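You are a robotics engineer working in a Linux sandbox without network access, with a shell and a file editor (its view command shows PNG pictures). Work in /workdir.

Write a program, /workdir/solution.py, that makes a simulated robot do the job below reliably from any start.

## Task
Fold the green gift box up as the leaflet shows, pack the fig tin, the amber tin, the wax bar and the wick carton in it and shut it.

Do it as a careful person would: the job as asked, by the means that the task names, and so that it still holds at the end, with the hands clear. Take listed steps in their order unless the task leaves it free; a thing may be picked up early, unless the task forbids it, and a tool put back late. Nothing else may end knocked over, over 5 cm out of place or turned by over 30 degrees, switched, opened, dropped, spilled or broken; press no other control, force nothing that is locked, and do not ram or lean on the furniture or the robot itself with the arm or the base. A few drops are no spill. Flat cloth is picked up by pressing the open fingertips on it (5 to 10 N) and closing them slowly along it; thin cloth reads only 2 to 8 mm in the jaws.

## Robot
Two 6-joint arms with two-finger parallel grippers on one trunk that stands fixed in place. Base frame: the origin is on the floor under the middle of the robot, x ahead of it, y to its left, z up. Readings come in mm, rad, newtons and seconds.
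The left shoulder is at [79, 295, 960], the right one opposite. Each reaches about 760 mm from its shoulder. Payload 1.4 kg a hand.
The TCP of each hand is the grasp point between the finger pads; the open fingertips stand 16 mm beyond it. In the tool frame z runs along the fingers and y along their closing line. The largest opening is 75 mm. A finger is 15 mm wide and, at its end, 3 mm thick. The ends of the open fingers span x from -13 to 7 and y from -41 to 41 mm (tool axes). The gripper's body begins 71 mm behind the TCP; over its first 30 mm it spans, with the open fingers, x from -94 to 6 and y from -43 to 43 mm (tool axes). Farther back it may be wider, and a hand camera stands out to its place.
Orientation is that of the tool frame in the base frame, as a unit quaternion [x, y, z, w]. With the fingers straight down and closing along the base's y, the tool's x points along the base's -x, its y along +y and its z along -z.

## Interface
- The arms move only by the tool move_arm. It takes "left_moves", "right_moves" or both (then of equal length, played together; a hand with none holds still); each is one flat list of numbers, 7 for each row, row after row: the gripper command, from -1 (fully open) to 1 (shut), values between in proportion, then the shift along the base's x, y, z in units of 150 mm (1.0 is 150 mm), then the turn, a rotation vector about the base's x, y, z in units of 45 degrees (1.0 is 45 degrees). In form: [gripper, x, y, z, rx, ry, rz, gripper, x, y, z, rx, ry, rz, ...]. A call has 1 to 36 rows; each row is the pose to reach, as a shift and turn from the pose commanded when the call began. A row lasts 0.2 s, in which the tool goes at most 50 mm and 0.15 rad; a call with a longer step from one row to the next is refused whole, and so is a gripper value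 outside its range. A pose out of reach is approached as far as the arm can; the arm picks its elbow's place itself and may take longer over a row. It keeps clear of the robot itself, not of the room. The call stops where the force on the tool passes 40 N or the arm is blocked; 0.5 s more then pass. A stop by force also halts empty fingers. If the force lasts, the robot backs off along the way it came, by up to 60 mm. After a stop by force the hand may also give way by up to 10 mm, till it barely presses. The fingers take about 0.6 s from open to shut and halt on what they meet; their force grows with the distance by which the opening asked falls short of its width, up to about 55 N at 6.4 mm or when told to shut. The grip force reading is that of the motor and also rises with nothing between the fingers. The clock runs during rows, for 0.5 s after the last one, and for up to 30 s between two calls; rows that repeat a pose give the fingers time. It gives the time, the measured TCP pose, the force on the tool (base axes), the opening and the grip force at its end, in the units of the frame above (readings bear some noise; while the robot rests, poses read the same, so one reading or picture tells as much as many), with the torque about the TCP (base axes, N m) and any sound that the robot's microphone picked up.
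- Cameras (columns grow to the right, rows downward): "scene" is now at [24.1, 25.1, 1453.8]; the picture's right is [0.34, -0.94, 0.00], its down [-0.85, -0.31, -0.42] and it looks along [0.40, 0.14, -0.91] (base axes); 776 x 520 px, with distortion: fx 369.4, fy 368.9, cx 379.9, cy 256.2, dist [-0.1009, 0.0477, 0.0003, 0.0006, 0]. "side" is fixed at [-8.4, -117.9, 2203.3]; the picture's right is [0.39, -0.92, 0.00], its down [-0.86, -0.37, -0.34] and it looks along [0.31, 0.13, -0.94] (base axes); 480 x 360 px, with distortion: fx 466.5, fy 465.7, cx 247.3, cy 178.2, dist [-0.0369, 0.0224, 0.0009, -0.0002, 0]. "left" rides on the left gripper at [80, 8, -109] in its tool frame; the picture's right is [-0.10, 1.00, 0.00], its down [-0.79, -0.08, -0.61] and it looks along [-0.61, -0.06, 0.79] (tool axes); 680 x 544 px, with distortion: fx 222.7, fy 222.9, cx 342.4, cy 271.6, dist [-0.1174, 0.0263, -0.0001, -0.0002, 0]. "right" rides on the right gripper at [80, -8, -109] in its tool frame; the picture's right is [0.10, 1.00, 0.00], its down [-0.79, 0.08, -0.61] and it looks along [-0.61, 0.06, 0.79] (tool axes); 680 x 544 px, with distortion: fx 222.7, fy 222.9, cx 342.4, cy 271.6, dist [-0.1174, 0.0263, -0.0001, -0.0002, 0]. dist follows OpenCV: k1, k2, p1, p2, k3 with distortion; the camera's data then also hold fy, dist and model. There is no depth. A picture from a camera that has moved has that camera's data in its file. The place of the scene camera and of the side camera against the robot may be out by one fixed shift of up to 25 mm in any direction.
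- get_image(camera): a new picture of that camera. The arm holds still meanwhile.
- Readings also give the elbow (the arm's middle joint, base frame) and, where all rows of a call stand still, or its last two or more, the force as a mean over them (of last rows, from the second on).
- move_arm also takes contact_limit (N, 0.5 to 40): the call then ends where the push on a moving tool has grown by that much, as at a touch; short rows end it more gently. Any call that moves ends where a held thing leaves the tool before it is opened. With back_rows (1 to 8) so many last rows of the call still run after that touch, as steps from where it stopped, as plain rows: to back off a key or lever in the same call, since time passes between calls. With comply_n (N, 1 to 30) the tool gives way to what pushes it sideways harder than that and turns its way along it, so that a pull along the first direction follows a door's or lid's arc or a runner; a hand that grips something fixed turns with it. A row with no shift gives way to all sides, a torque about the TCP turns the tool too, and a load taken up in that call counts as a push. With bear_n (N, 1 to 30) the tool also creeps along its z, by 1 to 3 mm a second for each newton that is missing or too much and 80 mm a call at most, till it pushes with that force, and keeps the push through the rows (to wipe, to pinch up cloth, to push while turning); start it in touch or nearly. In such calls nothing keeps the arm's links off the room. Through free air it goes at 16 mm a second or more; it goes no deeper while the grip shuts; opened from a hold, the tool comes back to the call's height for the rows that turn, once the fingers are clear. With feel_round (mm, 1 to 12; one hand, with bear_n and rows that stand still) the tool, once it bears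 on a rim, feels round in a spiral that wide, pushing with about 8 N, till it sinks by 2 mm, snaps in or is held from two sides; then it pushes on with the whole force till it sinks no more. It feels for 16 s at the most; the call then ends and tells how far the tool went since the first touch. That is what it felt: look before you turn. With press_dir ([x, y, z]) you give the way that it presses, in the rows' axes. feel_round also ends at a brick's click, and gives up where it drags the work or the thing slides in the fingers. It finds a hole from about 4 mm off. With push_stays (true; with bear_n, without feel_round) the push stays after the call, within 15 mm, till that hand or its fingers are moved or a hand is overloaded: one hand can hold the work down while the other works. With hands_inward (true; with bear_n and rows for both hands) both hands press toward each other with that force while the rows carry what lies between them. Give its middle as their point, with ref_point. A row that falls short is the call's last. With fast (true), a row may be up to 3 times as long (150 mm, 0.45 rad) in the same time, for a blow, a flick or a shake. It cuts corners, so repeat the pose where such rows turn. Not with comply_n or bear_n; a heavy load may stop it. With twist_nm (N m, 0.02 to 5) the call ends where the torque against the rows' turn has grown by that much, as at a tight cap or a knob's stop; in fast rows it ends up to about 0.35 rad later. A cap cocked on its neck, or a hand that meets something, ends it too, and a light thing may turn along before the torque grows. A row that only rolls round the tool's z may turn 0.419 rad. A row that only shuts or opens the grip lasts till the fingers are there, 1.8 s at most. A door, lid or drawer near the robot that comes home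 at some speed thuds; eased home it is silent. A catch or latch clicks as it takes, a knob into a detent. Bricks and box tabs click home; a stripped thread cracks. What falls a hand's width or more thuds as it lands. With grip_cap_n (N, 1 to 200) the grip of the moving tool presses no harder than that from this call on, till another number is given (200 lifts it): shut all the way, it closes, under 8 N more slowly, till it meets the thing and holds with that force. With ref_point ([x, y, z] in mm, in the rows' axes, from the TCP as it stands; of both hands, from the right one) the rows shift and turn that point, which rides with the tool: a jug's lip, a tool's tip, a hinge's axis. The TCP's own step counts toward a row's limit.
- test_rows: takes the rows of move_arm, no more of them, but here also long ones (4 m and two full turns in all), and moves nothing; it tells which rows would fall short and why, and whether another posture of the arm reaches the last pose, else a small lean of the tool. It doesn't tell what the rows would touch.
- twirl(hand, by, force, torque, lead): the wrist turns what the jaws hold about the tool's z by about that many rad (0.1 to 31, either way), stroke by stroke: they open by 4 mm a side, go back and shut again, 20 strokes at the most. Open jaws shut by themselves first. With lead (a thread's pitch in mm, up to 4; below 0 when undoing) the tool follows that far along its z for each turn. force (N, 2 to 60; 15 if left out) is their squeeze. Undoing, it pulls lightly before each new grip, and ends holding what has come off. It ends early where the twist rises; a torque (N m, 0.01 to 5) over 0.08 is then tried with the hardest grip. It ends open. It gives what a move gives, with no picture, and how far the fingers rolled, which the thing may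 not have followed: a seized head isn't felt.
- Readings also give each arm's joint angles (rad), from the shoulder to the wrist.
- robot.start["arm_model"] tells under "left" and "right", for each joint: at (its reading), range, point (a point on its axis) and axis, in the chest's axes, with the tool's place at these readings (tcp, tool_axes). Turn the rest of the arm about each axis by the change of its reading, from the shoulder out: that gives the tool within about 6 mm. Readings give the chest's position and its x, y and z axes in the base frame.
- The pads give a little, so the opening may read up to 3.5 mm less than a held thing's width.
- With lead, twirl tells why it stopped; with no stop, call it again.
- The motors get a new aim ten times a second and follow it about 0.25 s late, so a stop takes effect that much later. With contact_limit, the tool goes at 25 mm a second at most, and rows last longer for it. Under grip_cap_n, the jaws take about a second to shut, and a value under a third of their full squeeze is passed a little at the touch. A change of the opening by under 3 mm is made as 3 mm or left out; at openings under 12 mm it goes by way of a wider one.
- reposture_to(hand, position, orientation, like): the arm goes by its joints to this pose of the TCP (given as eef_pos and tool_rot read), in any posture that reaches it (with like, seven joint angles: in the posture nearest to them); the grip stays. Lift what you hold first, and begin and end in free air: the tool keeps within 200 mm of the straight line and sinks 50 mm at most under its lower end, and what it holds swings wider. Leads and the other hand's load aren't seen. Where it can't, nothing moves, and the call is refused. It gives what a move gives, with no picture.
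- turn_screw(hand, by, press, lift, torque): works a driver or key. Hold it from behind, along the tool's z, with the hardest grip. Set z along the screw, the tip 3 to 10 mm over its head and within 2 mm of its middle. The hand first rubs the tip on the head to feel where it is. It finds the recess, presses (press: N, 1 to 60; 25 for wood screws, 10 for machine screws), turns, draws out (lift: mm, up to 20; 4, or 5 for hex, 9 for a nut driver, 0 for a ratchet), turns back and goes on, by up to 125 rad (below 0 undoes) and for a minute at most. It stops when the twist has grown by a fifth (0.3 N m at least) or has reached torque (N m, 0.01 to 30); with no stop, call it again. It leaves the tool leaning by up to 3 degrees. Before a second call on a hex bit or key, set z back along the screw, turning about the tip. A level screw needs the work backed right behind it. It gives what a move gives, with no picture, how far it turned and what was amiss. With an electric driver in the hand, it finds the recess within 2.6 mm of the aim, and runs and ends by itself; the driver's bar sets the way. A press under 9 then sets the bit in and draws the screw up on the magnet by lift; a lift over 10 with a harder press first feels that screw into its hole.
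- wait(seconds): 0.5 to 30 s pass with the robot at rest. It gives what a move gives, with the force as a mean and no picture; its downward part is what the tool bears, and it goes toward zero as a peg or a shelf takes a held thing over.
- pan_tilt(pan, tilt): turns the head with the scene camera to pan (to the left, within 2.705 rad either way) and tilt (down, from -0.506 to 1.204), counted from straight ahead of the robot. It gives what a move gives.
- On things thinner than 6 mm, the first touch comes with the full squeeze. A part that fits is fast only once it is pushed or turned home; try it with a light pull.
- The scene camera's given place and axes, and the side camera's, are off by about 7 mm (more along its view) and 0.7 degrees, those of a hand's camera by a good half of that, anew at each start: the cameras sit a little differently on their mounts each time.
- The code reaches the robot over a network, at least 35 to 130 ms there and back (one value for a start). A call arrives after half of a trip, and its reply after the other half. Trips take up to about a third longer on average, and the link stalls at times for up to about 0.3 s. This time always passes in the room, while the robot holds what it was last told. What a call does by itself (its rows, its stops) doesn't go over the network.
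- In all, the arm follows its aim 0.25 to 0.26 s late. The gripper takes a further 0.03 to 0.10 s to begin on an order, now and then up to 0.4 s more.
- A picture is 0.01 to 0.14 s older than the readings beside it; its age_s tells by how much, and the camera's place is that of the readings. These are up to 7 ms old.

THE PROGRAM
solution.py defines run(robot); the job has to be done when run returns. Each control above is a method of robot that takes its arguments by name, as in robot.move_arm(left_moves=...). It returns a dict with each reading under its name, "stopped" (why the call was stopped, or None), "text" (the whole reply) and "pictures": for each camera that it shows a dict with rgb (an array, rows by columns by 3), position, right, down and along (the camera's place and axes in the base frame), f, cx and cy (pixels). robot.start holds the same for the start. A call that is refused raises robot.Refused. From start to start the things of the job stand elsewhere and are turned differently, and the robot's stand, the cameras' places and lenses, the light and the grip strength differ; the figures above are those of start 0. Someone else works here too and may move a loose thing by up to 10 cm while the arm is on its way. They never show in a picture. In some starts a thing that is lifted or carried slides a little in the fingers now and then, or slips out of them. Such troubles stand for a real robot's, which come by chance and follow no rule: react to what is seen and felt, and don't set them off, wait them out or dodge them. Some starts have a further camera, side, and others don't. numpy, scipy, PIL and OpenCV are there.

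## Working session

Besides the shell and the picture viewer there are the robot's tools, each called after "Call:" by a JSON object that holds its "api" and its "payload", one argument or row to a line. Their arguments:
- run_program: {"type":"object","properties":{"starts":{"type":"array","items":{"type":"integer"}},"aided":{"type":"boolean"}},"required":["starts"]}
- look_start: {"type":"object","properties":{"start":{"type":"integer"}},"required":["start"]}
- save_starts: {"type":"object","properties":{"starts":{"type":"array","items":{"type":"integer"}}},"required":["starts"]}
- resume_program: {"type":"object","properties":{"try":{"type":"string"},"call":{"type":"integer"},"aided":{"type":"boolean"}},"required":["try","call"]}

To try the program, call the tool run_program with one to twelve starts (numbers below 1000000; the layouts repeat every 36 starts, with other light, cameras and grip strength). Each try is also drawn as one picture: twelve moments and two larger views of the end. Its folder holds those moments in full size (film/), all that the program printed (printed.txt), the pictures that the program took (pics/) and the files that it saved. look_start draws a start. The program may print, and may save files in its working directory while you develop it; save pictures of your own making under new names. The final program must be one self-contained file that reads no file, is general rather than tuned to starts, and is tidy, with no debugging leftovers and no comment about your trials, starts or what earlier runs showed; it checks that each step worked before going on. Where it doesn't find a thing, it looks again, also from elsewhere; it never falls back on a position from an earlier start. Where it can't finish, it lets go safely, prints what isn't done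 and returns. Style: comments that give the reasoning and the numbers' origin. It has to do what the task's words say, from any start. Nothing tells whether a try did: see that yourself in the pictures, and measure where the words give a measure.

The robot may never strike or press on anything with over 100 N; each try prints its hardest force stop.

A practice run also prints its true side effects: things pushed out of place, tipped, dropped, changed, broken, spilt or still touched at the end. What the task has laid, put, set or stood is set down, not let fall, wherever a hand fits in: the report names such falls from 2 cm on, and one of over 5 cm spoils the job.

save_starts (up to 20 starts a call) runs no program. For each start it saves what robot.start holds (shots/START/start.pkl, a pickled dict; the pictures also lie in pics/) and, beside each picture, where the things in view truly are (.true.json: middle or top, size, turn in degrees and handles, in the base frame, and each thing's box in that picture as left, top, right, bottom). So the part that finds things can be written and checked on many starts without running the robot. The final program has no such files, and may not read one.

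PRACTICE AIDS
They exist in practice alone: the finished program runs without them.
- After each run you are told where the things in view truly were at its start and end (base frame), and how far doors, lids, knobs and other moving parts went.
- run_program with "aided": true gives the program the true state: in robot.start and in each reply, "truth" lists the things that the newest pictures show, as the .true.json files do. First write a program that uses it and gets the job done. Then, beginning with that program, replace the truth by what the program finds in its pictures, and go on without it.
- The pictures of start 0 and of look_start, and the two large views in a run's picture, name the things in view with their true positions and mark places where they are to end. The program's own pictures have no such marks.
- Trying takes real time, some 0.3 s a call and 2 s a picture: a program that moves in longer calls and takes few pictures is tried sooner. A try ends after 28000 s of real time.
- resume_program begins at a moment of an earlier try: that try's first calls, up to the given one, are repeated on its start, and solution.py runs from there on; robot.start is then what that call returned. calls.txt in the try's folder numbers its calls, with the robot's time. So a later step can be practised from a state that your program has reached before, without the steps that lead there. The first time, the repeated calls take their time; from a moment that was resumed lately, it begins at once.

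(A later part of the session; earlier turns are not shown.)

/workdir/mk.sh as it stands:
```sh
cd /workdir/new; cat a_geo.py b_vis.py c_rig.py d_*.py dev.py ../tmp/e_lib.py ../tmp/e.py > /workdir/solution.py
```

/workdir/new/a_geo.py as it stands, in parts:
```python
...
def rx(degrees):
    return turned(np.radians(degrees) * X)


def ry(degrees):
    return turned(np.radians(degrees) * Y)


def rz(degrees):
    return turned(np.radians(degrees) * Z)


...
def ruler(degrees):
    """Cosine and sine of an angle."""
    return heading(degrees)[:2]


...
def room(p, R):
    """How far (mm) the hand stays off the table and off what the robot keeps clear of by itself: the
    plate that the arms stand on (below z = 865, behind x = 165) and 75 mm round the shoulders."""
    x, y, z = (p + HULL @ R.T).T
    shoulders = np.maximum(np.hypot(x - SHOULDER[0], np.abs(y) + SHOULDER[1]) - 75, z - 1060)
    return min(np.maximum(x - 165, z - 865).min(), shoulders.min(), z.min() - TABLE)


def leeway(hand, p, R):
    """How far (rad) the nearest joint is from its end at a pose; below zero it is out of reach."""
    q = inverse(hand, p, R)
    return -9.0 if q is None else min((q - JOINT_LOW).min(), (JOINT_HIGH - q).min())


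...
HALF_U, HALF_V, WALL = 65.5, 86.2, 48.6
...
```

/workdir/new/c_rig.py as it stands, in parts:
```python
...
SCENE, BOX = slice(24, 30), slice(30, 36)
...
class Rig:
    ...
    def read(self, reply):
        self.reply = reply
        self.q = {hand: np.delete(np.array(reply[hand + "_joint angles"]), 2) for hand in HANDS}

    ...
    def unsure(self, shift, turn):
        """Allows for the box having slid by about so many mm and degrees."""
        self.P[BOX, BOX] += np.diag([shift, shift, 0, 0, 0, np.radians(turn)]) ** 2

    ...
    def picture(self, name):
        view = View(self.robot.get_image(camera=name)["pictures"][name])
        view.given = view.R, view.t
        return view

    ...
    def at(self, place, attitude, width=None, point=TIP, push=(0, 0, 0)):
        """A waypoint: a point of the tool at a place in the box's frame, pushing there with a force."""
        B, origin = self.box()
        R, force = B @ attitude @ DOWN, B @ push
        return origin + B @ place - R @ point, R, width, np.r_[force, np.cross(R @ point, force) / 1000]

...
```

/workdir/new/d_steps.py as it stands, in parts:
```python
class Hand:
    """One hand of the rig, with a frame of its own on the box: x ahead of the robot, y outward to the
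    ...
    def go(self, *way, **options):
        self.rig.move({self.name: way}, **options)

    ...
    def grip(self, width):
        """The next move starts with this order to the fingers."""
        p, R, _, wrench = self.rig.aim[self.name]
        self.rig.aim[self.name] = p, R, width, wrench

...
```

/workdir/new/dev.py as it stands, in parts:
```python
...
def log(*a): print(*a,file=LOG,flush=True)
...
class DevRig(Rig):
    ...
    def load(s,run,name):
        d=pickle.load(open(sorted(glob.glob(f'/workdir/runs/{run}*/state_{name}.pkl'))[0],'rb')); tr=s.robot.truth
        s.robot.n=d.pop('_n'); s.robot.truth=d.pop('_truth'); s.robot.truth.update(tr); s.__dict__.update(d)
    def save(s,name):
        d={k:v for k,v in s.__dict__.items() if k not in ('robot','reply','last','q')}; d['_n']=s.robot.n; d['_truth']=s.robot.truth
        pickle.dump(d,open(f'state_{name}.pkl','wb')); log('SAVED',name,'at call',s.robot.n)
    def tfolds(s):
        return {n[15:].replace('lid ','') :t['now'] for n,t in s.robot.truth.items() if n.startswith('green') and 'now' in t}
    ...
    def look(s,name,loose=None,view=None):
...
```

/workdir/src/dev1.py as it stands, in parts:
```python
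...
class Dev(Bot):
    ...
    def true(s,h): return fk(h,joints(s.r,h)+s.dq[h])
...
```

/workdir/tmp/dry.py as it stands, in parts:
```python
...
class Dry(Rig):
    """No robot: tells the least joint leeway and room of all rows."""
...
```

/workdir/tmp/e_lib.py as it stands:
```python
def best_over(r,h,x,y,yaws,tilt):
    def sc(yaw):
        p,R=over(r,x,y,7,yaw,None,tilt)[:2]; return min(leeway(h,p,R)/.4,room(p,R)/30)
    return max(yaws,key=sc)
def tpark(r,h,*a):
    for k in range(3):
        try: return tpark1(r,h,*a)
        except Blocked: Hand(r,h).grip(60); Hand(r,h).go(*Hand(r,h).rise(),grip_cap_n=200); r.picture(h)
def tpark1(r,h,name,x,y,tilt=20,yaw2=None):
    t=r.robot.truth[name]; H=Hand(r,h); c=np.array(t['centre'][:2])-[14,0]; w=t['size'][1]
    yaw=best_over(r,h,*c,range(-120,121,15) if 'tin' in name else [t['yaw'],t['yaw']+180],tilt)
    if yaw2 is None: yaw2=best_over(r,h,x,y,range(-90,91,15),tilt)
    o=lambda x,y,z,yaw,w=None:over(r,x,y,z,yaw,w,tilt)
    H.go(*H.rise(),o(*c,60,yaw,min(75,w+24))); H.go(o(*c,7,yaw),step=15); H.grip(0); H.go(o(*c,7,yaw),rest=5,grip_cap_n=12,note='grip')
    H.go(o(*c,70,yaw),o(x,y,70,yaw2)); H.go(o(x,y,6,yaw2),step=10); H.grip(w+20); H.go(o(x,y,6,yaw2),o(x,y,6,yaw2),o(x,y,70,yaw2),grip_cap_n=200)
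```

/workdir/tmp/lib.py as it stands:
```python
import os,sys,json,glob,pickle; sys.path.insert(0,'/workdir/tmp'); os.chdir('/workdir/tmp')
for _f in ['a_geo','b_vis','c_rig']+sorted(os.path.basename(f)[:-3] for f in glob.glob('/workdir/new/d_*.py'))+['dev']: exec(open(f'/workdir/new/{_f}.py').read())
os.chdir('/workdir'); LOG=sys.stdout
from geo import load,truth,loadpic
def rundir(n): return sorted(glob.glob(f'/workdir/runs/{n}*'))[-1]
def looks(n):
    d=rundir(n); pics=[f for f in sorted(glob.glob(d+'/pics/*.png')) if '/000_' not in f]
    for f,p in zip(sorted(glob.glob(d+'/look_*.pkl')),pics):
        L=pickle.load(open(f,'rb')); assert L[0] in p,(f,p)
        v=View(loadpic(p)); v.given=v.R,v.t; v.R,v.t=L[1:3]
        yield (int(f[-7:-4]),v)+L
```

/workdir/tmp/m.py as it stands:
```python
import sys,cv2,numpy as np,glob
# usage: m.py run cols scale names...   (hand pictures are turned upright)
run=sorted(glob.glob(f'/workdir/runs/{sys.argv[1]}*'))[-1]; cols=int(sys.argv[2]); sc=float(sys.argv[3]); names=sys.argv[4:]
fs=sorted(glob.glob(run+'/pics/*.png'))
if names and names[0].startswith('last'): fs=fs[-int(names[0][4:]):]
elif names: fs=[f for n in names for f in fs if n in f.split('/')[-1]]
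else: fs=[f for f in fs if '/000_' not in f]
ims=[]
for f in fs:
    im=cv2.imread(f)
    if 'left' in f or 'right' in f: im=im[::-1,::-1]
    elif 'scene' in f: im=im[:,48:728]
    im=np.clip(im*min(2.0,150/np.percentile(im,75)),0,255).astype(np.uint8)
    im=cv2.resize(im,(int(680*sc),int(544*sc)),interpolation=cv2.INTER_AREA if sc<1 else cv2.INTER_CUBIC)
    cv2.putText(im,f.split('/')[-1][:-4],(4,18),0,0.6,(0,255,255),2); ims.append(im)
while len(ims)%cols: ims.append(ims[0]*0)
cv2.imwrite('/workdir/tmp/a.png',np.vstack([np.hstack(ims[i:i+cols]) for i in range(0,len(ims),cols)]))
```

```bash
cd /workdir; ./L 033 190 | tail -42; cat > tmp/t2.py <<'E'
import sys; sys.path.insert(0,'/workdir/tmp')
import json,glob,numpy as np
for i in range(36):
    T={}
    for f in glob.glob(f'/workdir/shots/{i}/pics/*.true.json'):
        for t in json.load(open(f))['things']: T[t['name']]=t
    b=T['green gift box']; c=np.array(b['centre'][:2]); l=np.array(T['green gift box lid']['centre'][:2])-c if 'green gift box lid' in T else None
    yaw=np.degrees(np.arctan2(l[1],l[0])) if l is not None else np.nan
    print(i,c,'%.0f'%yaw,*[(T[n]['centre'][:2] if n in T else None) for n in ('fig tin','amber tin','wax bar','wick carton')])
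E
python3 tmp/t2.py | sed 's/\.0//g'
```

```text
110 grip l [-127 296 7] is [-131 293 3] F [-0 0 2] w29.3 g13  
   look 115 scene  280/302  box [384 -27] 2.5 off [-14.5 1.3 -1.4] 0.5 
   look 118 left  210/342 moved [-0.6 0.5 1.0] box [384 -27] 2.5 off [-14.0 1.0 -1.4] 0.5 
   look 123 left  210/341 moved [0.6 1.0 0.1] box [383 -1] -0.5 off [-12.6 3.2 -1.5] 0.5 
   look 125 scene  282/303  box [383 -1] -0.6 off [-13.1 2.9 -1.5] 0.4 
   look 139 scene  310/340  box [382 -1] -0.7 off [-13.5 2.5 -1.5] 0.3 
lbe=91 lfe=89 ls=71 BOX[396 -4 741 -1 0]
   look 153 scene  353/372  box [382 -3] -0.5 off [-13.7 2.3 -1.5] 0.5 
rbe=91 rfe=89 rs=72
SAVED ears at call 153
154  l [192 91 79] is [192 88 79] F [-5 2 0] w74.9 g0  
155  l [192 91 14] is [190 88 14] F [-3 2 3] w74.9 g0  
   look 156 left  104/119 moved [-1.3 -0.5 -0.3] box [383 -2] -0.6 off [-13.3 3.3 -1.5] 0.4 
157  l [192 88 3] is [183 86 -7] F [-4 1 28] w65.7 g2  BOX[395 -6 741 -1 0]
158  l [192 83 16] is [188 82 9] F [-3 1 23] w44.5 g0  lw=19
159  l [192 86 58] is [189 85 53] F [5 -3 -1] w75.0 g0  
160  l [-26 226 116] is [-28 222 111] F [3 0 -0] w75.0 g0  
161  r [179 -16 16] is [179 -15 18] F [-0 -1 2] w0.0 g44  
162  r [179 -16 2] is [177 -17 0] F [-6 -3 16] w0.0 g43  
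163  l [192 139 26] is [198 134 42] F [-6 1 6] w0.0 g44  
164  l [192 135 8] is [198 132 39] F [-13 3 12] w0.0 g45  
   look 165 left  104/130 moved [1.0 3.6 1.8] box [382 -3] -1.1 off [-13.4 2.9 -1.4] -0.1 lw=19~1(19)
166  l [192 114 2] is [195 120 49] F [-0 -0 2] w0.0 g0 ['stops so far: 1, the hardest at 40 N', 'stopped in row 9 (left hand): the force on the tool passed its limit at 40 N (the readings ar
0 [463.  64.] nan [475, -266] [344, -116] [602, 284] [424, 386]
1 [501. 145.] -177 [377, -121] [640, -79] [594, 451] [465, 368]
2 [454. -44.] nan [352, -303] [723, -170] [444, 307] [388, 174]
3 [ 465. -108.] nan [721, -292] [493, -373] [359, 144] [522, 118]
4 [315. -25.] 22 [580, -297] [396, -219] [302, 232] [486, 304]
5 [393.  10.] nan [394, -256] [289, -238] [336, 375] [324, 214]
6 [452.  56.] nan [293, -136] [443, -251] [427, 352] [290, 281]
7 [319.  57.] nan [292, -195] [441, -216] [503, 298] [368, 387]
8 [ 397. -114.] nan [461, -307] [269, -334] [468, 130] [256, 108]
9 [320. -16.] nan [387, -310] [301, -214] [429, 226] [262, 250]
10 [457.  58.] nan [488, -224] [647, -113] [417, 336] [320, 345]
11 [379.  68.] nan [268, -127] [564, -144] [339, 470] [288, 317]
12 [306.   8.] 10 [417, -335] [316, -292] [323, 257] [495, 284]
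13 [398. -27.] nan [269, -210] [400, -235] [327, 194] [246, 240]
14 [351. -99.] nan [404, -367] [526, -246] [364, 99] [289, 230]
15 [342.  50.] nan [387, -170] [469, -124] [257, 253] [392, 313]
16 [298.   3.] 16 [248, -263] [372, -179] [213, 371] [202, 237]
17 [415.  56.] nan [305, -122] [384, -151] [336, 365] [479, 294]
18 [386.  77.] nan [326, -159] [435, -139] [374, 298] [276, 238]
19 [364.  39.] nan [302, -190] [475, -192] [311, 248] [507, 198]
20 [323.  45.] nan [428, -287] [287, -215] [255, 285] [428, 251]
21 [395.  60.] nan [237, -218] [343, -295] [300, 270] [402, 315]
22 [306.  27.] nan [315, -177] [424, -188] [254, 294] [406, 246]
23 [373.  77.] nan [315, -168] [454, -184] [316, 431] [377, 311]
24 [437. -11.] nan [429, -307] [445, -209] [291, 159] [415, 211]
25 [491. -64.] nan [358, -251] [526, -277] [401, 185] [515, 263]
26 [360. -46.] nan [319, -230] [403, -301] [455, 212] [325, 269]
27 [432.  71.] nan [271, -104] [440, -132] [433, 386] [530, 305]
28 [339.  -6.] nan [263, -211] [446, -319] [510, 175] [431, 287]
29 [399. -72.] nan [516, -299] [415, -347] [370, 173] [436, 281]
30 [367.  93.] nan [348, -173] [411, -255] [328, 340] [509, 308]
31 [276.  95.] nan [503, -169] [329, -137] [335, 291] [389, 442]
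32 [343.  89.] nan [240, -102] [400, -124] [311, 317] [405, 367]
33 [365.  79.] nan [279, -136] [416, -173] [393, 361] [209, 342]
34 [ 458. -110.] -76 [257, -336] [258, -132] [351, 177] [291, 57]
35 [454.  89.] nan [407, -217] [541, -212] [539, 276] [439, 425]
```

```bash
cd /workdir; cat tmp/geo.py | head -40; python3 - <<'E'
import sys; sys.path.insert(0,'/workdir/tmp')
from geo import *
import cv2
ims=[]
for i in (14,34,3,8):
    s=load(i); im=s['pictures']['scene']['rgb'][:260,150:550][...,::-1]
    ims.append(np.clip(cv2.resize(im,None,fx=1.7,fy=1.7,interpolation=cv2.INTER_CUBIC)*min(2.2,170/np.percentile(im,75)),0,255).astype(np.uint8))
cv2.imwrite('/workdir/tmp/a.png',np.vstack([np.hstack(ims[:2]),np.hstack(ims[2:])]))
E
ls pics | head
```

```text
import numpy as np, cv2, pickle, json, glob
def load(i): return pickle.load(open(f'/workdir/shots/{i}/start.pkl','rb'))
def truth(i):
    th={}
    for f in glob.glob(f'/workdir/shots/{i}/pics/*.true.json'):
        for t in json.load(open(f))['things']: th[t['name']]=t
    return th
def loadpic(path):
    p=json.load(open(path[:-4]+'.json'))
    for k in ['position','right','down','along','dist']: p[k]=np.array(p[k],float)
    p['rgb']=cv2.imread(path)[...,::-1].copy()
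    return p
def project(p,X):
    X=np.asarray(X,float)-p['position']
    z=X@p['along']; x=X@p['right']/z; y=X@p['down']/z
    k1,k2,p1,p2,k3=p['dist']; r2=x*x+y*y
    s=1+k1*r2+k2*r2*r2+k3*r2**3
    xd=x*s+2*p1*x*y+p2*(r2+2*x*x); yd=y*s+p1*(r2+2*y*y)+2*p2*x*y
    return np.stack([p['f']*xd+p['cx'],p['fy']*yd+p['cy']],-1)
def rays(p,uv):
    uv=np.asarray(uv,float)
    xd=(uv[...,0]-p['cx'])/p['f']; yd=(uv[...,1]-p['cy'])/p['fy']
    x,y=xd.copy(),yd.copy(); k1,k2,p1,p2,k3=p['dist']
    for _ in range(20):
        r2=x*x+y*y; s=1+k1*r2+k2*r2*r2+k3*r2**3
        x=(xd-2*p1*x*y-p2*(r2+2*x*x))/s; y=(yd-p1*(r2+2*y*y)-2*p2*x*y)/s
    return x[...,None]*p['right']+y[...,None]*p['down']+p['along']
def onplane(p,uv,z):
    d=rays(p,uv); t=(z-p['position'][2])/d[...,2]
    return p['position']+d*t[...,None]
def ortho(p,o,ex,ey,w,h,s):
    u,v=np.meshgrid(np.arange(w),np.arange(h))
    X=np.asarray(o,float)+(u[...,None]*np.asarray(ex)+v[...,None]*np.asarray(ey))*s
    m=project(p,X).astype(np.float32)
    return cv2.remap(p['rgb'],m[...,0],m[...,1],cv2.INTER_CUBIC)
```

View /workdir/tmp/a.png

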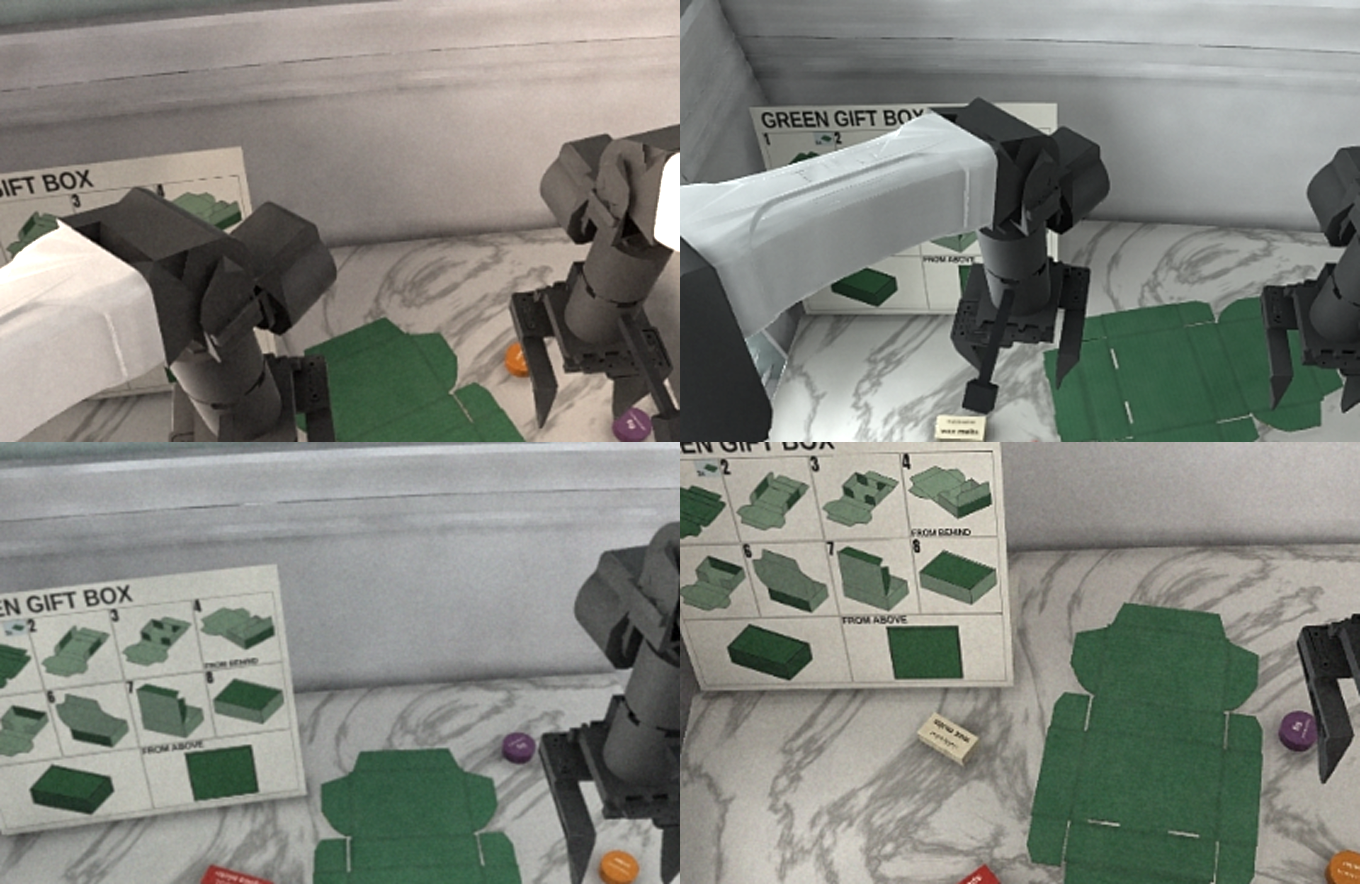

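```bash
cd /workdir; cat > tmp/t1.py <<'E'
exec(open("/workdir/tmp/dry.py").read())
def score(poses): return min(min(leeway('right',p,R)/.15,room(p,R)/10) for p,R,*_ in poses)
def mk(cx,cy,yaw,bw,l,end):
    r=Dry(cx,cy,yaw); h=Hand(r,'right',90,(0,HALF_U)); L=rx(bw+l)
    P=lambda p: WALL*(rx(bw)@Y)+L@(np.array(p)+(end*82.1,0,0))
    def pinch(s,roll,a,flip,c): return h.at(P(ry(-end*s)@(end*20,a,0)),L@ry(-end*roll)@rz(-end*c)@rx(-90)@rz(flip))
    def wrap_(b,a,flip,c): return h.at(P((end*b,a,10)),L@rz(-end*c)@rx(-90)@rz(flip))
    return pinch,wrap_
for bw,l in ((33,0),(36,12)):
 for end in (1,-1):
  print('elev',bw+l,'end',end)
  for cx,cy in ((385,0),(385,60)):
   for yaw in (-120,-105,-90,-75,-60,-45,-30):
    pinch,wrap_=mk(cx,cy,yaw,bw,l,end); good=90-90*end
    A=sorted(((round(score([pinch(0,r0,140,f,c)]+[pinch(s,max(s,r0),90,f,c) for s in (0,30,60,90,120)]),1),f,c,r0) for f in (0,180) for c in ((-15,0,15,30,45,60) if f==good else (35,45,60)) for r0 in (0,30)),reverse=True)
    B=sorted(((round(score([wrap_(b,a,f,c) for b,a in ((35,140),(35,86),(-26,86))]),1),f,c) for f in (0,180) for c in (0,15,30,45,60)),reverse=True)
    print(' ',cx,cy,yaw,'pinch',*['%.1f f%d c%d r%d |'%a for a in A[:2]],'wrap',*['%.1f f%d c%d |'%a for a in B[:2]])
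E
python3 tmp/t1.py
```

```text
elev 33 end 1
  385 0 -120 pinch 3.0 f0 c30 r30 | 2.4 f0 c15 r30 | wrap 3.5 f0 c15 | 3.0 f0 c0 |
  385 0 -105 pinch 2.6 f0 c15 r30 | 2.6 f0 c0 r30 | wrap 3.6 f0 c0 | 1.3 f0 c15 |
  385 0 -90 pinch -0.4 f0 c0 r30 | -0.4 f0 c0 r0 | wrap 1.1 f0 c0 | -4.0 f180 c15 |
  385 0 -75 pinch -60.0 f180 c60 r30 | -60.0 f180 c60 r0 | wrap -4.3 f180 c0 | -60.0 f180 c60 |
  385 0 -60 pinch -60.0 f180 c60 r30 | -60.0 f180 c60 r0 | wrap -60.0 f180 c60 | -60.0 f180 c45 |
  385 0 -45 pinch -60.0 f180 c60 r30 | -60.0 f180 c60 r0 | wrap -60.0 f180 c60 | -60.0 f180 c45 |
  385 0 -30 pinch -60.0 f180 c60 r30 | -60.0 f180 c60 r0 | wrap -60.0 f180 c60 | -60.0 f180 c45 |
  385 60 -120 pinch 4.1 f0 c30 r30 | 3.1 f0 c30 r0 | wrap 3.5 f0 c15 | 3.0 f0 c30 |
  385 60 -105 pinch 4.0 f0 c15 r30 | 3.8 f0 c0 r30 | wrap 3.7 f0 c0 | 3.0 f0 c15 |
  385 60 -90 pinch 1.6 f0 c0 r30 | 1.6 f0 c0 r0 | wrap 3.0 f0 c0 | -5.5 f180 c15 |
  385 60 -75 pinch -4.5 f0 c-15 r30 | -4.5 f0 c-15 r0 | wrap -5.7 f180 c0 | -60.0 f180 c60 |
  385 60 -60 pinch -60.0 f180 c60 r30 | -60.0 f180 c60 r0 | wrap -60.0 f180 c60 | -60.0 f180 c45 |
  385 60 -45 pinch -60.0 f180 c60 r30 | -60.0 f180 c60 r0 | wrap -60.0 f180 c60 | -60.0 f180 c45 |
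  385 60 -30 pinch -60.0 f180 c60 r30 | -60.0 f180 c60 r0 | wrap -60.0 f180 c60 | -60.0 f180 c45 |
elev 33 end -1
  385 0 -120 pinch -3.2 f180 c15 r30 | -3.8 f180 c30 r30 | wrap -4.4 f0 c0 | -4.9 f0 c30 |
  385 0 -105 pinch -2.5 f180 c0 r30 | -3.7 f180 c45 r30 | wrap -2.7 f0 c15 | -3.9 f0 c0 |
  385 0 -90 pinch 0.7 f0 c35 r30 | -0.2 f0 c45 r30 | wrap 0.9 f0 c0 | -1.6 f0 c15 |
  385 0 -75 pinch 2.3 f0 c35 r30 | 2.3 f0 c35 r0 | wrap 3.5 f0 c15 | 1.9 f0 c30 |
  385 0 -60 pinch 0.3 f0 c35 r30 | 0.3 f0 c35 r0 | wrap 2.9 f0 c30 | 2.4 f0 c45 |
  385 0 -45 pinch -5.4 f180 c60 r30 | -6.7 f180 c45 r0 | wrap 2.1 f0 c45 | 1.6 f0 c60 |
  385 0 -30 pinch -60.0 f180 c60 r30 | -60.0 f180 c60 r0 | wrap 0.7 f0 c60 | -1.0 f180 c45 |
  385 60 -120 pinch -3.2 f180 c15 r30 | -3.5 f180 c0 r30 | wrap -2.2 f0 c0 | -4.0 f0 c15 |
  385 60 -105 pinch -1.2 f180 c-15 r30 | -1.9 f180 c15 r30 | wrap -0.1 f0 c0 | -1.7 f0 c15 |
  385 60 -90 pinch -0.5 f180 c15 r30 | -0.6 f0 c35 r30 | wrap 0.9 f0 c0 | -1.6 f0 c15 |
  385 60 -75 pinch 1.7 f0 c35 r30 | 1.7 f0 c35 r0 | wrap 3.5 f0 c15 | 2.7 f0 c0 |
  385 60 -60 pinch 0.4 f0 c35 r30 | 0.4 f0 c35 r0 | wrap 3.1 f0 c30 | 2.7 f0 c45 |
  385 60 -45 pinch -60.0 f180 c60 r30 | -60.0 f180 c60 r0 | wrap 2.4 f0 c45 | 2.0 f0 c60 |
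  385 60 -30 pinch -60.0 f180 c60 r30 | -60.0 f180 c60 r0 | wrap 1.6 f0 c60 | -3.1 f180 c45 |
elev 48 end 1
  385 0 -120 pinch 4.5 f0 c15 r30 | 4.5 f0 c15 r0 | wrap 4.4 f0 c15 | 4.2 f0 c0 |
  385 0 -105 pinch 3.4 f0 c0 r30 | 3.4 f0 c0 r0 | wrap 4.9 f0 c0 | 1.5 f0 c15 |
  385 0 -90 pinch 1.1 f0 c0 r30 | 1.1 f0 c0 r0 | wrap 1.7 f0 c0 | -6.1 f180 c15 |
  385 0 -75 pinch -3.0 f0 c-15 r30 | -3.0 f0 c-15 r0 | wrap -5.9 f180 c0 | -60.0 f180 c60 |
  385 0 -60 pinch -60.0 f180 c60 r30 | -60.0 f180 c60 r0 | wrap -60.0 f180 c60 | -60.0 f180 c45 |
  385 0 -45 pinch -60.0 f180 c60 r30 | -60.0 f180 c60 r0 | wrap -60.0 f180 c60 | -60.0 f180 c45 |
  385 0 -30 pinch -60.0 f180 c60 r30 | -60.0 f180 c60 r0 | wrap -60.0 f180 c60 | -60.0 f180 c45 |
  385 60 -120 pinch 5.3 f0 c15 r30 | 5.2 f0 c15 r0 | wrap 5.2 f0 c15 | 4.2 f0 c0 |
  385 60 -105 pinch 4.8 f0 c0 r30 | 4.8 f0 c0 r0 | wrap 5.6 f0 c0 | 2.6 f0 c15 |
  385 60 -90 pinch 2.4 f0 c0 r30 | 2.4 f0 c0 r0 | wrap 2.7 f0 c0 | -6.2 f180 c0 |
  385 60 -75 pinch -1.7 f0 c-15 r30 | -1.7 f0 c-15 r0 | wrap -7.0 f180 c0 | -60.0 f180 c60 |
  385 60 -60 pinch -60.0 f180 c60 r30 | -60.0 f180 c60 r0 | wrap -60.0 f180 c60 | -60.0 f180 c45 |
  385 60 -45 pinch -60.0 f180 c60 r30 | -60.0 f180 c60 r0 | wrap -60.0 f180 c60 | -60.0 f180 c45 |
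  385 60 -30 pinch -60.0 f180 c60 r30 | -60.0 f180 c60 r0 | wrap -60.0 f180 c60 | -60.0 f180 c45 |
elev 48 end -1
  385 0 -120 pinch -0.2 f180 c15 r30 | -0.8 f180 c30 r30 | wrap -0.5 f0 c0 | -1.1 f180 c0 |
  385 0 -105 pinch -0.1 f180 c15 r30 | -0.8 f180 c30 r30 | wrap 0.5 f0 c15 | 0.2 f0 c0 |
  385 0 -90 pinch -0.1 f180 c30 r30 | -1.0 f0 c35 r30 | wrap 3.9 f0 c0 | 0.8 f0 c15 |
  385 0 -75 pinch 1.0 f0 c35 r30 | 1.0 f0 c35 r0 | wrap 4.8 f0 c15 | 2.6 f0 c0 |
  385 0 -60 pinch 1.0 f0 c35 r30 | 1.0 f0 c35 r0 | wrap 4.4 f0 c30 | 3.7 f0 c45 |
  385 0 -45 pinch -0.6 f0 c45 r30 | -0.6 f0 c45 r0 | wrap 3.5 f0 c45 | 2.6 f0 c60 |
  385 0 -30 pinch -6.1 f180 c45 r30 | -6.1 f180 c45 r0 | wrap 2.3 f0 c60 | 0.7 f0 c45 |
  385 60 -120 pinch -0.2 f180 c15 r30 | -0.7 f180 c0 r30 | wrap -0.5 f0 c0 | -0.7 f180 c0 |
  385 60 -105 pinch 1.5 f180 c0 r30 | 0.9 f180 c15 r30 | wrap 2.4 f0 c0 | 1.3 f0 c15 |
  385 60 -90 pinch 0.9 f180 c15 r30 | 0.1 f180 c30 r30 | wrap 4.2 f0 c0 | 2.1 f0 c15 |
  385 60 -75 pinch 0.3 f180 c45 r30 | 0.0 f0 c35 r30 | wrap 4.8 f0 c15 | 3.6 f0 c0 |
  385 60 -60 pinch 0.8 f0 c35 r30 | 0.8 f0 c35 r0 | wrap 4.6 f0 c30 | 3.5 f0 c15 |
  385 60 -45 pinch -1.5 f0 c35 r30 | -1.5 f0 c35 r0 | wrap 3.6 f0 c45 | 3.3 f0 c60 |
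  385 60 -30 pinch -60.0 f180 c60 r30 | -60.0 f180 c60 r0 | wrap 2.5 f0 c60 | 2.4 f0 c45 |
```

```bash
cd /workdir; cat > tmp/e.py <<'E'
def ray(a): return rx(a)@Y
def slide(rig,h,x,y,yaw):
    start=rig.x[BOX][[0,1,5]]; way=[]
    for f in np.linspace(0,1,5)[1:]:
        rig.x[BOX][[0,1,5]]=start+f*(np.array([x,y,np.radians(yaw)])-start); way.append(h.at((0,-3,22),rx(0)))
    h.go(*way,step=15,turn=.08,rest=3); rig.unsure(3,2)
def wing(rig,end):
    hand=Hand(rig,'right',90,(0,HALF_U)); name=('right','left')[end>0]+' wing'
    cone,edge=((5,(6,0,16)) if end>0 else (35,(-3,0,16)))
    def at(p,roll,width):
        bw=rig.folds['back wall']; L=rx(bw+rig.folds['lid'])
        return hand.at(WALL*ray(bw)+L@(p+end*82.1*X),L@ry(-end*roll)@rz(-end*cone)@rx(-90),width,edge)
    def pinch(s,roll,a,width=None): return at(ry(-end*s)@(end*15,a,0),roll,width)
    def wrap_(b,h,a,behind=3): return at(np.array([end*b,a,(h-behind)/2]),0,h+behind)
    loose={'back wall':4,'lid':3,name:3}
    hand.go(pinch(0,20,190,40)); hand.look(loose)
    hand.go(pinch(0,20,135),pinch(0,20,86),step=20); hand.grip(0); hand.go(pinch(20,20,86),rest=3)
    hand.go(*(pinch(s,s,86) for s in (45,65,85,105,120)),rest=3); rig.picture('right')
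    hand.go(*(pinch(s,s,86) for s in (100,80,65))); hand.grip(30); hand.go(pinch(65,65,86),pinch(65,65,86),pinch(65,65,138))
    hand.go(wrap_(35,26,138,12),wrap_(30,26,135,12)); hand.look({'back wall':3,'lid':3,name:8})
    hand.go(wrap_(30,26,80,12),step=15)
    hand.go(*(wrap_(28*ruler(s)[0],28*ruler(s)[1]+1,80) for s in (65,80,95,110,125)),step=8); rig.picture('right')
    hand.go(*(wrap_(28*ruler(s)[0],28*ruler(s)[1]+1,80) for s in (140,155)),step=8)
    hand.grip(0); hand.go(wrap_(-26,0,80,0),rest=4); rig.picture('right')
    hand.go(*(wrap_(28*ruler(s)[0],28*ruler(s)[1]+6,80,8) for s in (155,125,95)),wrap_(15,34,80,10),wrap_(15,34,190,10),step=15); hand.look({'back wall':3,'lid':3,name:8})
def run(robot):
    r=start(robot,('052','back')); r.cheat=True; r.quiet=False; r.folds.update({'back wall':32,'lid':0})
    h=Hand(r,'left',90,(0,HALF_U)); R=Hand(r,'right',90,(0,HALF_U))
    R.go(R.at(270*ray(35),rx(-42)))
    slide(r,h,385,30,-104); r.look('scene',{'back wall':4,'lid':3})
    wing(r,1); r.save('wing1'); R.go(R.at(270*ray(35),rx(-42)))
    slide(r,h,385,30,-73); r.look('scene',{'back wall':4,'lid':3})
    wing(r,-1); r.save('wings'); r.picture('scene'); log(r.tfolds())
E
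./D; sh mk.sh
```

```text
dry: moves 28 leeway 0.35 room 20
```

Call:
{"api": "resume_program", "payload": {
  "try": "052_start13",
  "call": 230,
  "aided": true
}}

```text
start 13: the program ran to its end; ended at 530 s after 43 calls; force stops 0; side effects: gift front is still touched; gift inner is still touched; picture: runs/053_start13/film.png
truly, at the start (base frame, mm): green gift box middle [398.0, -27.0, 741.0], turned -88.0 degrees; fig tin middle [269.0, -210.0, 749.0], turned -6.0 degrees; green gift box inside top [400.0, -27.0, 742.0], turned -88.0 degrees; amber tin middle [400.0, -235.0, 749.0], turned 120.0 degrees; wax bar middle [327.0, 194.0, 749.0], turned -88.0 degrees; wick carton middle [246.0, 240.0, 749.0], turned -96.0 degrees; green gift box right side middle [403.0, -138.0, 741.0], turned to -0.0 degrees (shut 90.0, open 0.0); green gift box right front ear middle [311.0, -141.0, 741.0], turned to -0.0 degrees (shut 90.0, open 0.0); green gift box left side middle [394.0, 83.0, 741.0], turned to -0.0 degrees (shut 90.0, open 0.0); green gift box left front ear middle [302.0, 80.0, 741.0], turned to -0.0 degrees (shut 90.0, open 0.0); green gift box right back ear middle [492.0, -134.0, 741.0], turned to 0.0 degrees (shut 90.0, open 0.0); green gift box front wall middle [308.0, -31.0, 741.0], turned to -0.0 degrees (shut 90.0, open 0.0); green gift box left back ear middle [483.0, 87.0, 741.0], turned to 0.0 degrees (shut 90.0, open 0.0); green gift box wall top middle [281.0, -32.0, 741.0], turned to -0.0 degrees (shut 90.0, open 0.0); green gift box inner wall middle [254.0, -33.0, 741.0], turned to -0.0 degrees (shut 90.0, open 0.0); green gift box back wall middle [488.0, -24.0, 741.0], turned to -0.0 degrees (shut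 90.0, open 0.0)
truly, at the end (base frame, mm): green gift box middle [403.0, 32.0, 741.0], turned -162.0 degrees; fig tin middle [578.0, -306.0, 749.0], turned -156.0 degrees; green gift box inside top [404.0, 31.0, 743.0], turned -162.0 degrees; amber tin middle [639.0, -252.0, 749.0], turned 136.0 degrees; wax bar middle [344.0, 374.0, 749.0], turned 90.0 degrees; wick carton middle [284.0, 451.0, 749.0], turned -106.0 degrees; green gift box inner wall middle [384.0, 89.0, 766.0], turned to 90.0 degrees (shut 90.0, open 0.0); green gift box front wall middle [383.0, 95.0, 766.0], turned to 89.8 degrees (shut 90.0, open 0.0); green gift box wall top middle [383.0, 92.0, 790.0], turned to 90.6 degrees (shut 90.0, open 0.0); green gift box right side middle [322.0, 5.0, 766.0], turned to 91.5 degrees (shut 90.0, open 0.0); green gift box left side middle [485.0, 59.0, 766.0], turned to 89.3 degrees (shut 90.0, open 0.0); green gift box lid flap middle [478.0, -194.0, 823.0], turned to -1.4 degrees (shut 90.0, open 0.0); green gift box right lid wing middle [367.0, -149.0, 805.0], turned to 61.4 degrees (shut 90.0, open 0.0); green gift box right back ear middle [367.0, -46.0, 765.0], turned to 90.6 degrees (shut 90.0, open 0.0); green gift box left back ear middle [480.0, -8.0, 766.0], turned to 90.3 degrees (shut 90.0, open 0.0); green gift box back wall middle [431.0, -51.0, 752.0], turned to 26.0 degrees (shut 90.0, open 0.0)
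truly, parts that move: green gift box right side turns from 90 (shut) to 0 (open) degrees: -0 at the start, -0 to 91.6 on the way, 91.5 at the end; green gift box right front ear turns from 90 (shut) to 0 (open) degrees: -0 at the start, -0 to 89.6 on the way, 89.6 at the end; green gift box left side turns from 90 (shut) to 0 (open) degrees: -0 at the start, -0 to 89.3 on the way, 89.3 at the end; green gift box left front ear turns from 90 (shut) to 0 (open) degrees: -0 at the start, -0 to 89.6 on the way, 89.6 at the end; green gift box right back ear turns from 90 (shut) to 0 (open) degrees: 0 at the start, 0 to 90.6 on the way, 90.6 at the end; green gift box front wall turns from 90 (shut) to 0 (open) degrees: -0 at the start, -0 to 90.2 on the way, 89.8 at the end; green gift box left back ear turns from 90 (shut) to 0 (open) degrees: 0 at the start, 0 to 90.4 on the way, 90.3 at the end; green gift box wall top turns from 90 (shut) to 0 (open) degrees: -0 at the start, -0 to 90.7 on the way, 90.6 at the end
```

```bash
cd /workdir; ./L 053 170; python3 tmp/m.py 053 4 0.55 right
```

```text
231  r [287 -0 155] is [288 -4 152] F [-2 -4 0] w0.0 g43  
232  l [-62 -0 22] is [-63 1 21] F [1 5 -1] w7.0 g58  BOX[400 29 742 -104 0]
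   look 233 scene  345/449  box [386 31] -103.9 off [-14.4 1.6 -2.0] 0.1 bw=32~1(32) l=-1~2(0)
234  r [267 101 127] is [270 97 123] F [-1 1 2] w40.1 g0  
   look 235 right  181/315 moved [0.0 -0.4 1.3] box [386 31] -103.9 off [-13.9 2.0 -1.9] 0.1 bw=33~1(32) l=-1~2(0) lw=-0~1(1)
236  r [178 101 73] is [177 99 72] F [1 -3 2] w40.1 g0  
237  r [175 100 77] is [176 97 73] F [0 2 -0] w1.5 g58  l=2 lw=18
238  r [170 72 86] is [171 74 83] F [-1 4 -1] w1.5 g58  l=-0 lw=119
240  r [169 90 87] is [171 90 83] F [-0 -6 1] w1.5 g58  lw=65
241  r [214 90 114] is [217 91 113] F [-1 -4 -2] w29.6 g0  lw=62
242  r [217 117 104] is [217 114 99] F [1 4 -2] w38.6 g0  
   look 243 right  177/297 moved [0.5 1.3 0.3] box [386 31] -103.8 off [-13.5 1.0 -0.8] 1.2 bw=31~1(32) l=1~1(-0) lw=63~1(62)
244  r [171 117 74] is [171 113 71] F [1 1 1] w38.6 g0  BOX[398 30 741 -105 0]
245  r [169 71 77] is [170 77 73] F [0 4 -1] w26.4 g0  lw=89 BOX[393 31 742 -107 0]
247  r [172 61 72] is [172 72 70] F [-1 4 -2] w15.8 g0  lw=94
248  r [174 61 68] is [176 67 65] F [-0 2 2] w0.0 g44  l=-2 lw=100
250  r [261 102 137] is [263 101 135] F [-1 -1 -1] w42.2 g0  lw=62
   look 251 right  136/307 moved [-0.9 1.4 0.5] box [385 30] -103.8 off [-8.9 0.2 -1.9] 2.2 bw=32~3(32) l=-2~3(-2) lw=62~8(62)
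SAVED wing1 at call 251
252  r [287 -0 155] is [289 -1 153] F [0 2 1] w42.2 g0  
253  l [-62 0 22] is [-60 1 20] F [3 3 -1] w7.0 g58  bw=17 BOX[401 28 741 -74 0]
   look 254 scene  300/382  box [387 30] -73.7 off [-14.0 1.8 -0.9] 0.3 bw=17~2(17) l=-2~2(-2)
255  r [293 -101 64] is [291 -106 61] F [-2 -1 1] w39.1 g0  
   look 256 right  289/399 moved [-2.4 -0.8 0.8] box [388 29] -73.7 off [-13.3 0.5 -1.2] 0.3 bw=18~1(17) l=-4~1(-2) rw=-0~1(0)
257  r [192 -101 36] is [191 -103 36] F [1 -0 1] w39.1 g0  
258  r [191 -100 41] is [190 -103 39] F [2 1 -3] w1.5 g58  rw=20
259  r [189 -73 51] is [187 -75 50] F [-1 -3 2] w1.5 g58  bw=14 f=-9 rw=118
261  r [189 -90 52] is [188 -93 49] F [1 2 -2] w1.5 g58  f=-2 l=-0 rw=66
262  r [239 -90 64] is [238 -93 62] F [-3 -2 1] w29.4 g0  rw=61 BOX[399 29 741 -74 0]
263  r [239 -116 54] is [238 -117 52] F [1 -1 -1] w38.6 g0  
   look 264 right  206/341 moved [0.8 0.5 -0.3] box [387 29] -73.6 off [-11.9 -0.3 -0.9] 0.4 bw=17~1(14) l=-1~1(-0) rw=60~2(61)
265  r [184 -116 42] is [186 -118 41] F [2 -0 2] w38.6 g0  
266  r [184 -70 46] is [184 -75 44] F [-0 -3 2] w26.6 g0  rw=96 BOX[404 32 741 -71 0]
268  r [185 -60 40] is [185 -67 39] F [1 -4 3] w16.1 g1  BOX[407 34 741 -69 0]
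269  r [186 -60 36] is [187 -66 34] F [0 -4 3] w0.0 g43  l=-3 rw=85
271  r [289 -101 78] is [285 -102 79] F [-5 1 2] w42.4 g0  bw=26 rw=61 BOX[403 32 741 -72 0]
   look 272 right  154/299 moved [-1.8 -2.0 -0.1] box [388 29] -73.5 off [-15.3 -3.4 -0.9] -1.5 bw=25~1(26) l=-1~1(-3) rw=72~2(61)
SAVED wings at call 272
{'right side': 91.5, 'right front ear': 89.6, 'left side': 89.3, 'left front ear': 89.6, 'right back ear': 90.6, 'front wall': 89.8, 'left back ear': 90.3, 'wall top': 90
```

View /workdir/tmp/a.png

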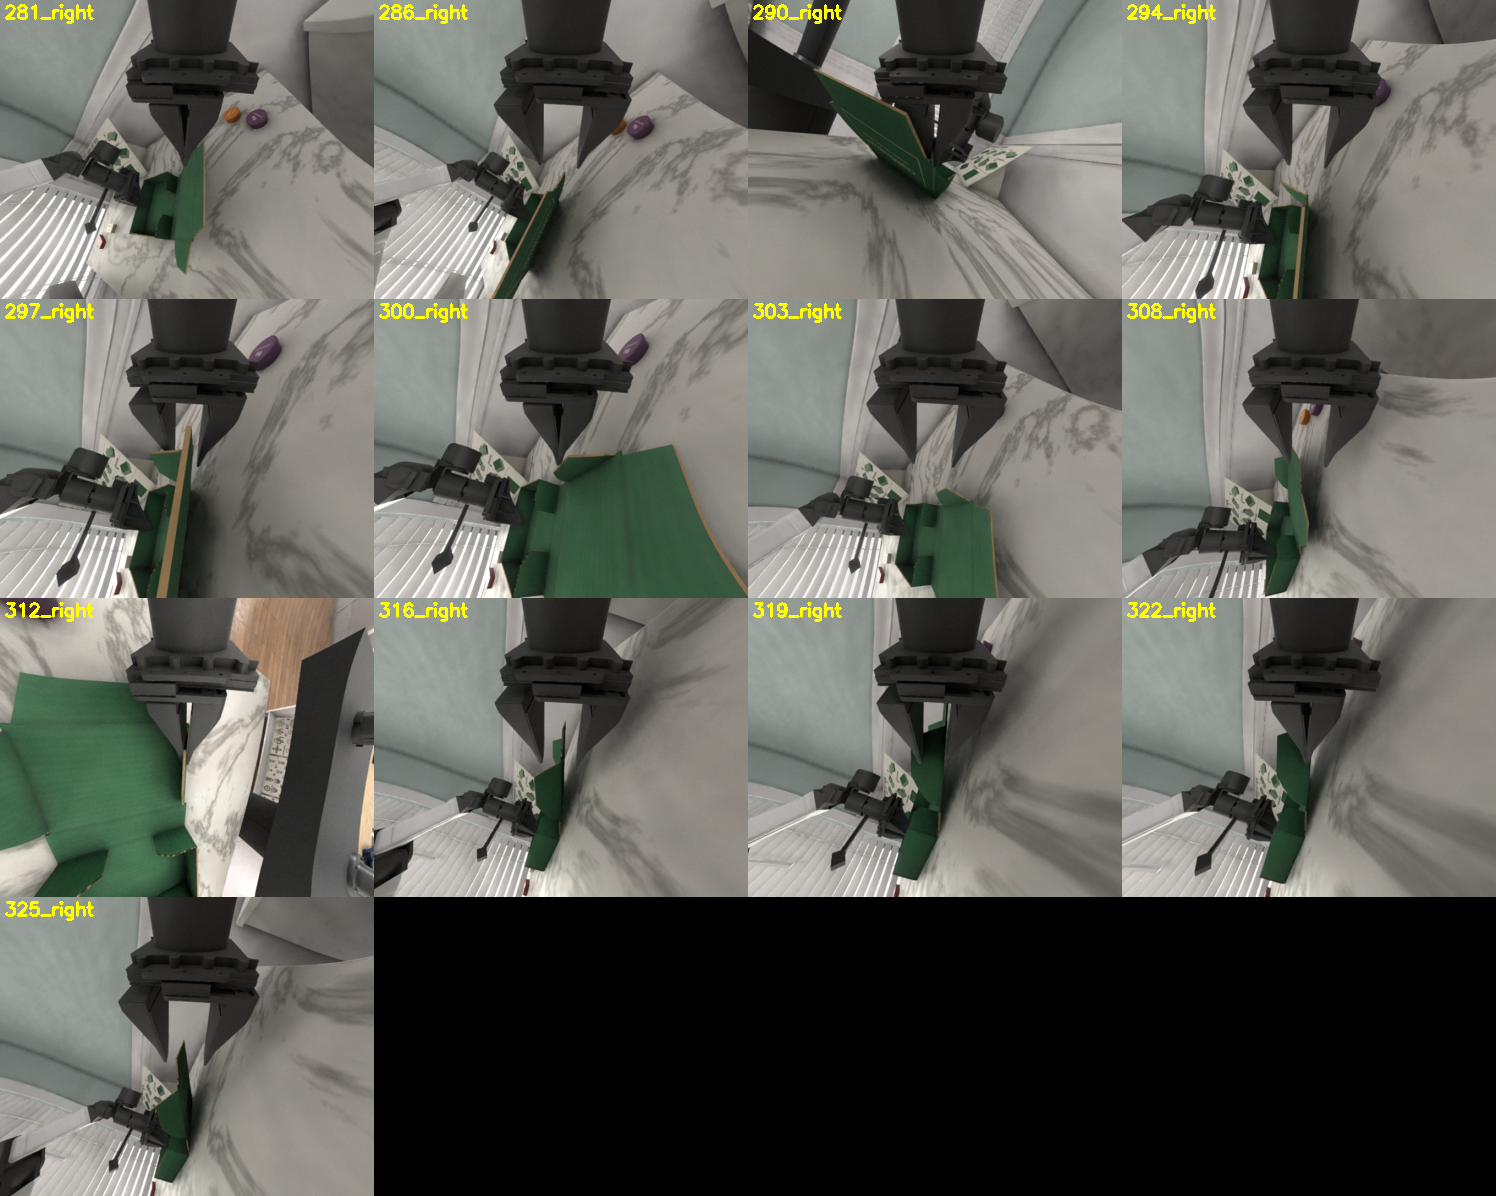

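```bash
cd /workdir; python3 - <<'E'
import cv2,numpy as np,glob
fs=sorted(glob.glob('runs/053*/pics/*scene.png')); print(fs)
ims=[cv2.resize(np.clip(cv2.imread(f)[100:400,270:670]*1.6,0,255).astype(np.uint8),None,fx=1.2,fy=1.2,interpolation=cv2.INTER_CUBIC) for f in fs[-3:]]
cv2.imwrite('tmp/a.png',np.hstack(ims))
E
tail -25 runs/053*/calls.txt | cut -c1-150
```

```text
['runs/053_start13/pics/284_scene.png', 'runs/053_start13/pics/306_scene.png', 'runs/053_start13/pics/326_scene.png']
249 494.4 s get_image
250 497.8 s move_arm
251 497.8 s get_image
252 499.5 s move_arm
253 502.2 s move_arm
254 502.3 s get_image
255 504.4 s move_arm
256 504.4 s get_image
257 506.5 s move_arm
258 507.8 s move_arm
259 512.2 s move_arm
260 512.2 s get_image
261 515.0 s move_arm
262 517.0 s move_arm
263 519.9 s move_arm
264 520.0 s get_image
265 521.6 s move_arm
266 523.9 s move_arm
267 524.0 s get_image
268 525.1 s move_arm
269 526.7 s move_arm
270 526.7 s get_image
271 530.1 s move_arm
272 530.1 s get_image
273 530.3 s get_image
```

View /workdir/tmp/a.png

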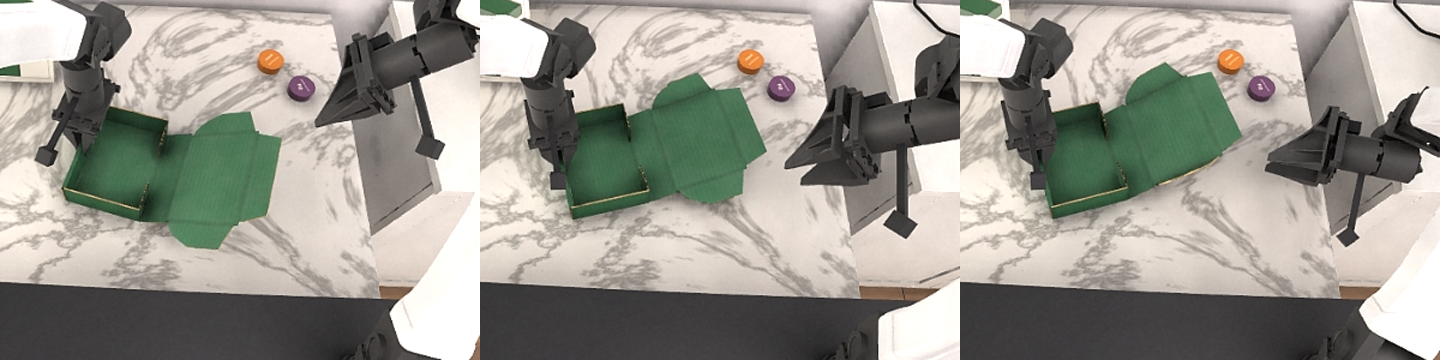

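```bash
cd /workdir; python3 - <<'E'
s=open('tmp/e.py').read()
a=s.index("    hand.go(wrap_(30,26,80,12),step=15)"); b=s.index("def run(")
s=s[:a]+'''    hand.go(wrap_(30,28,80,10),step=15)
    for b in (0,-20,-36,-50): hand.go(wrap_(b,28,80,2),step=8,rest=2)
    rig.picture('right')
    hand.go(wrap_(-46,14,80,2),rest=2)
    hand.grip(0); hand.go(wrap_(-40,0,80,0),rest=4); rig.picture('right')
    hand.go(wrap_(-36,30,80,6),wrap_(10,32,80,10),wrap_(15,34,190,10),step=15); hand.look({'back wall':3,'lid':3,name:8})
'''+s[b:]
open('tmp/e.py','w').write(s)
E
./D; sh mk.sh
```

```text
dry: moves 34 leeway 0.35 room 20
```

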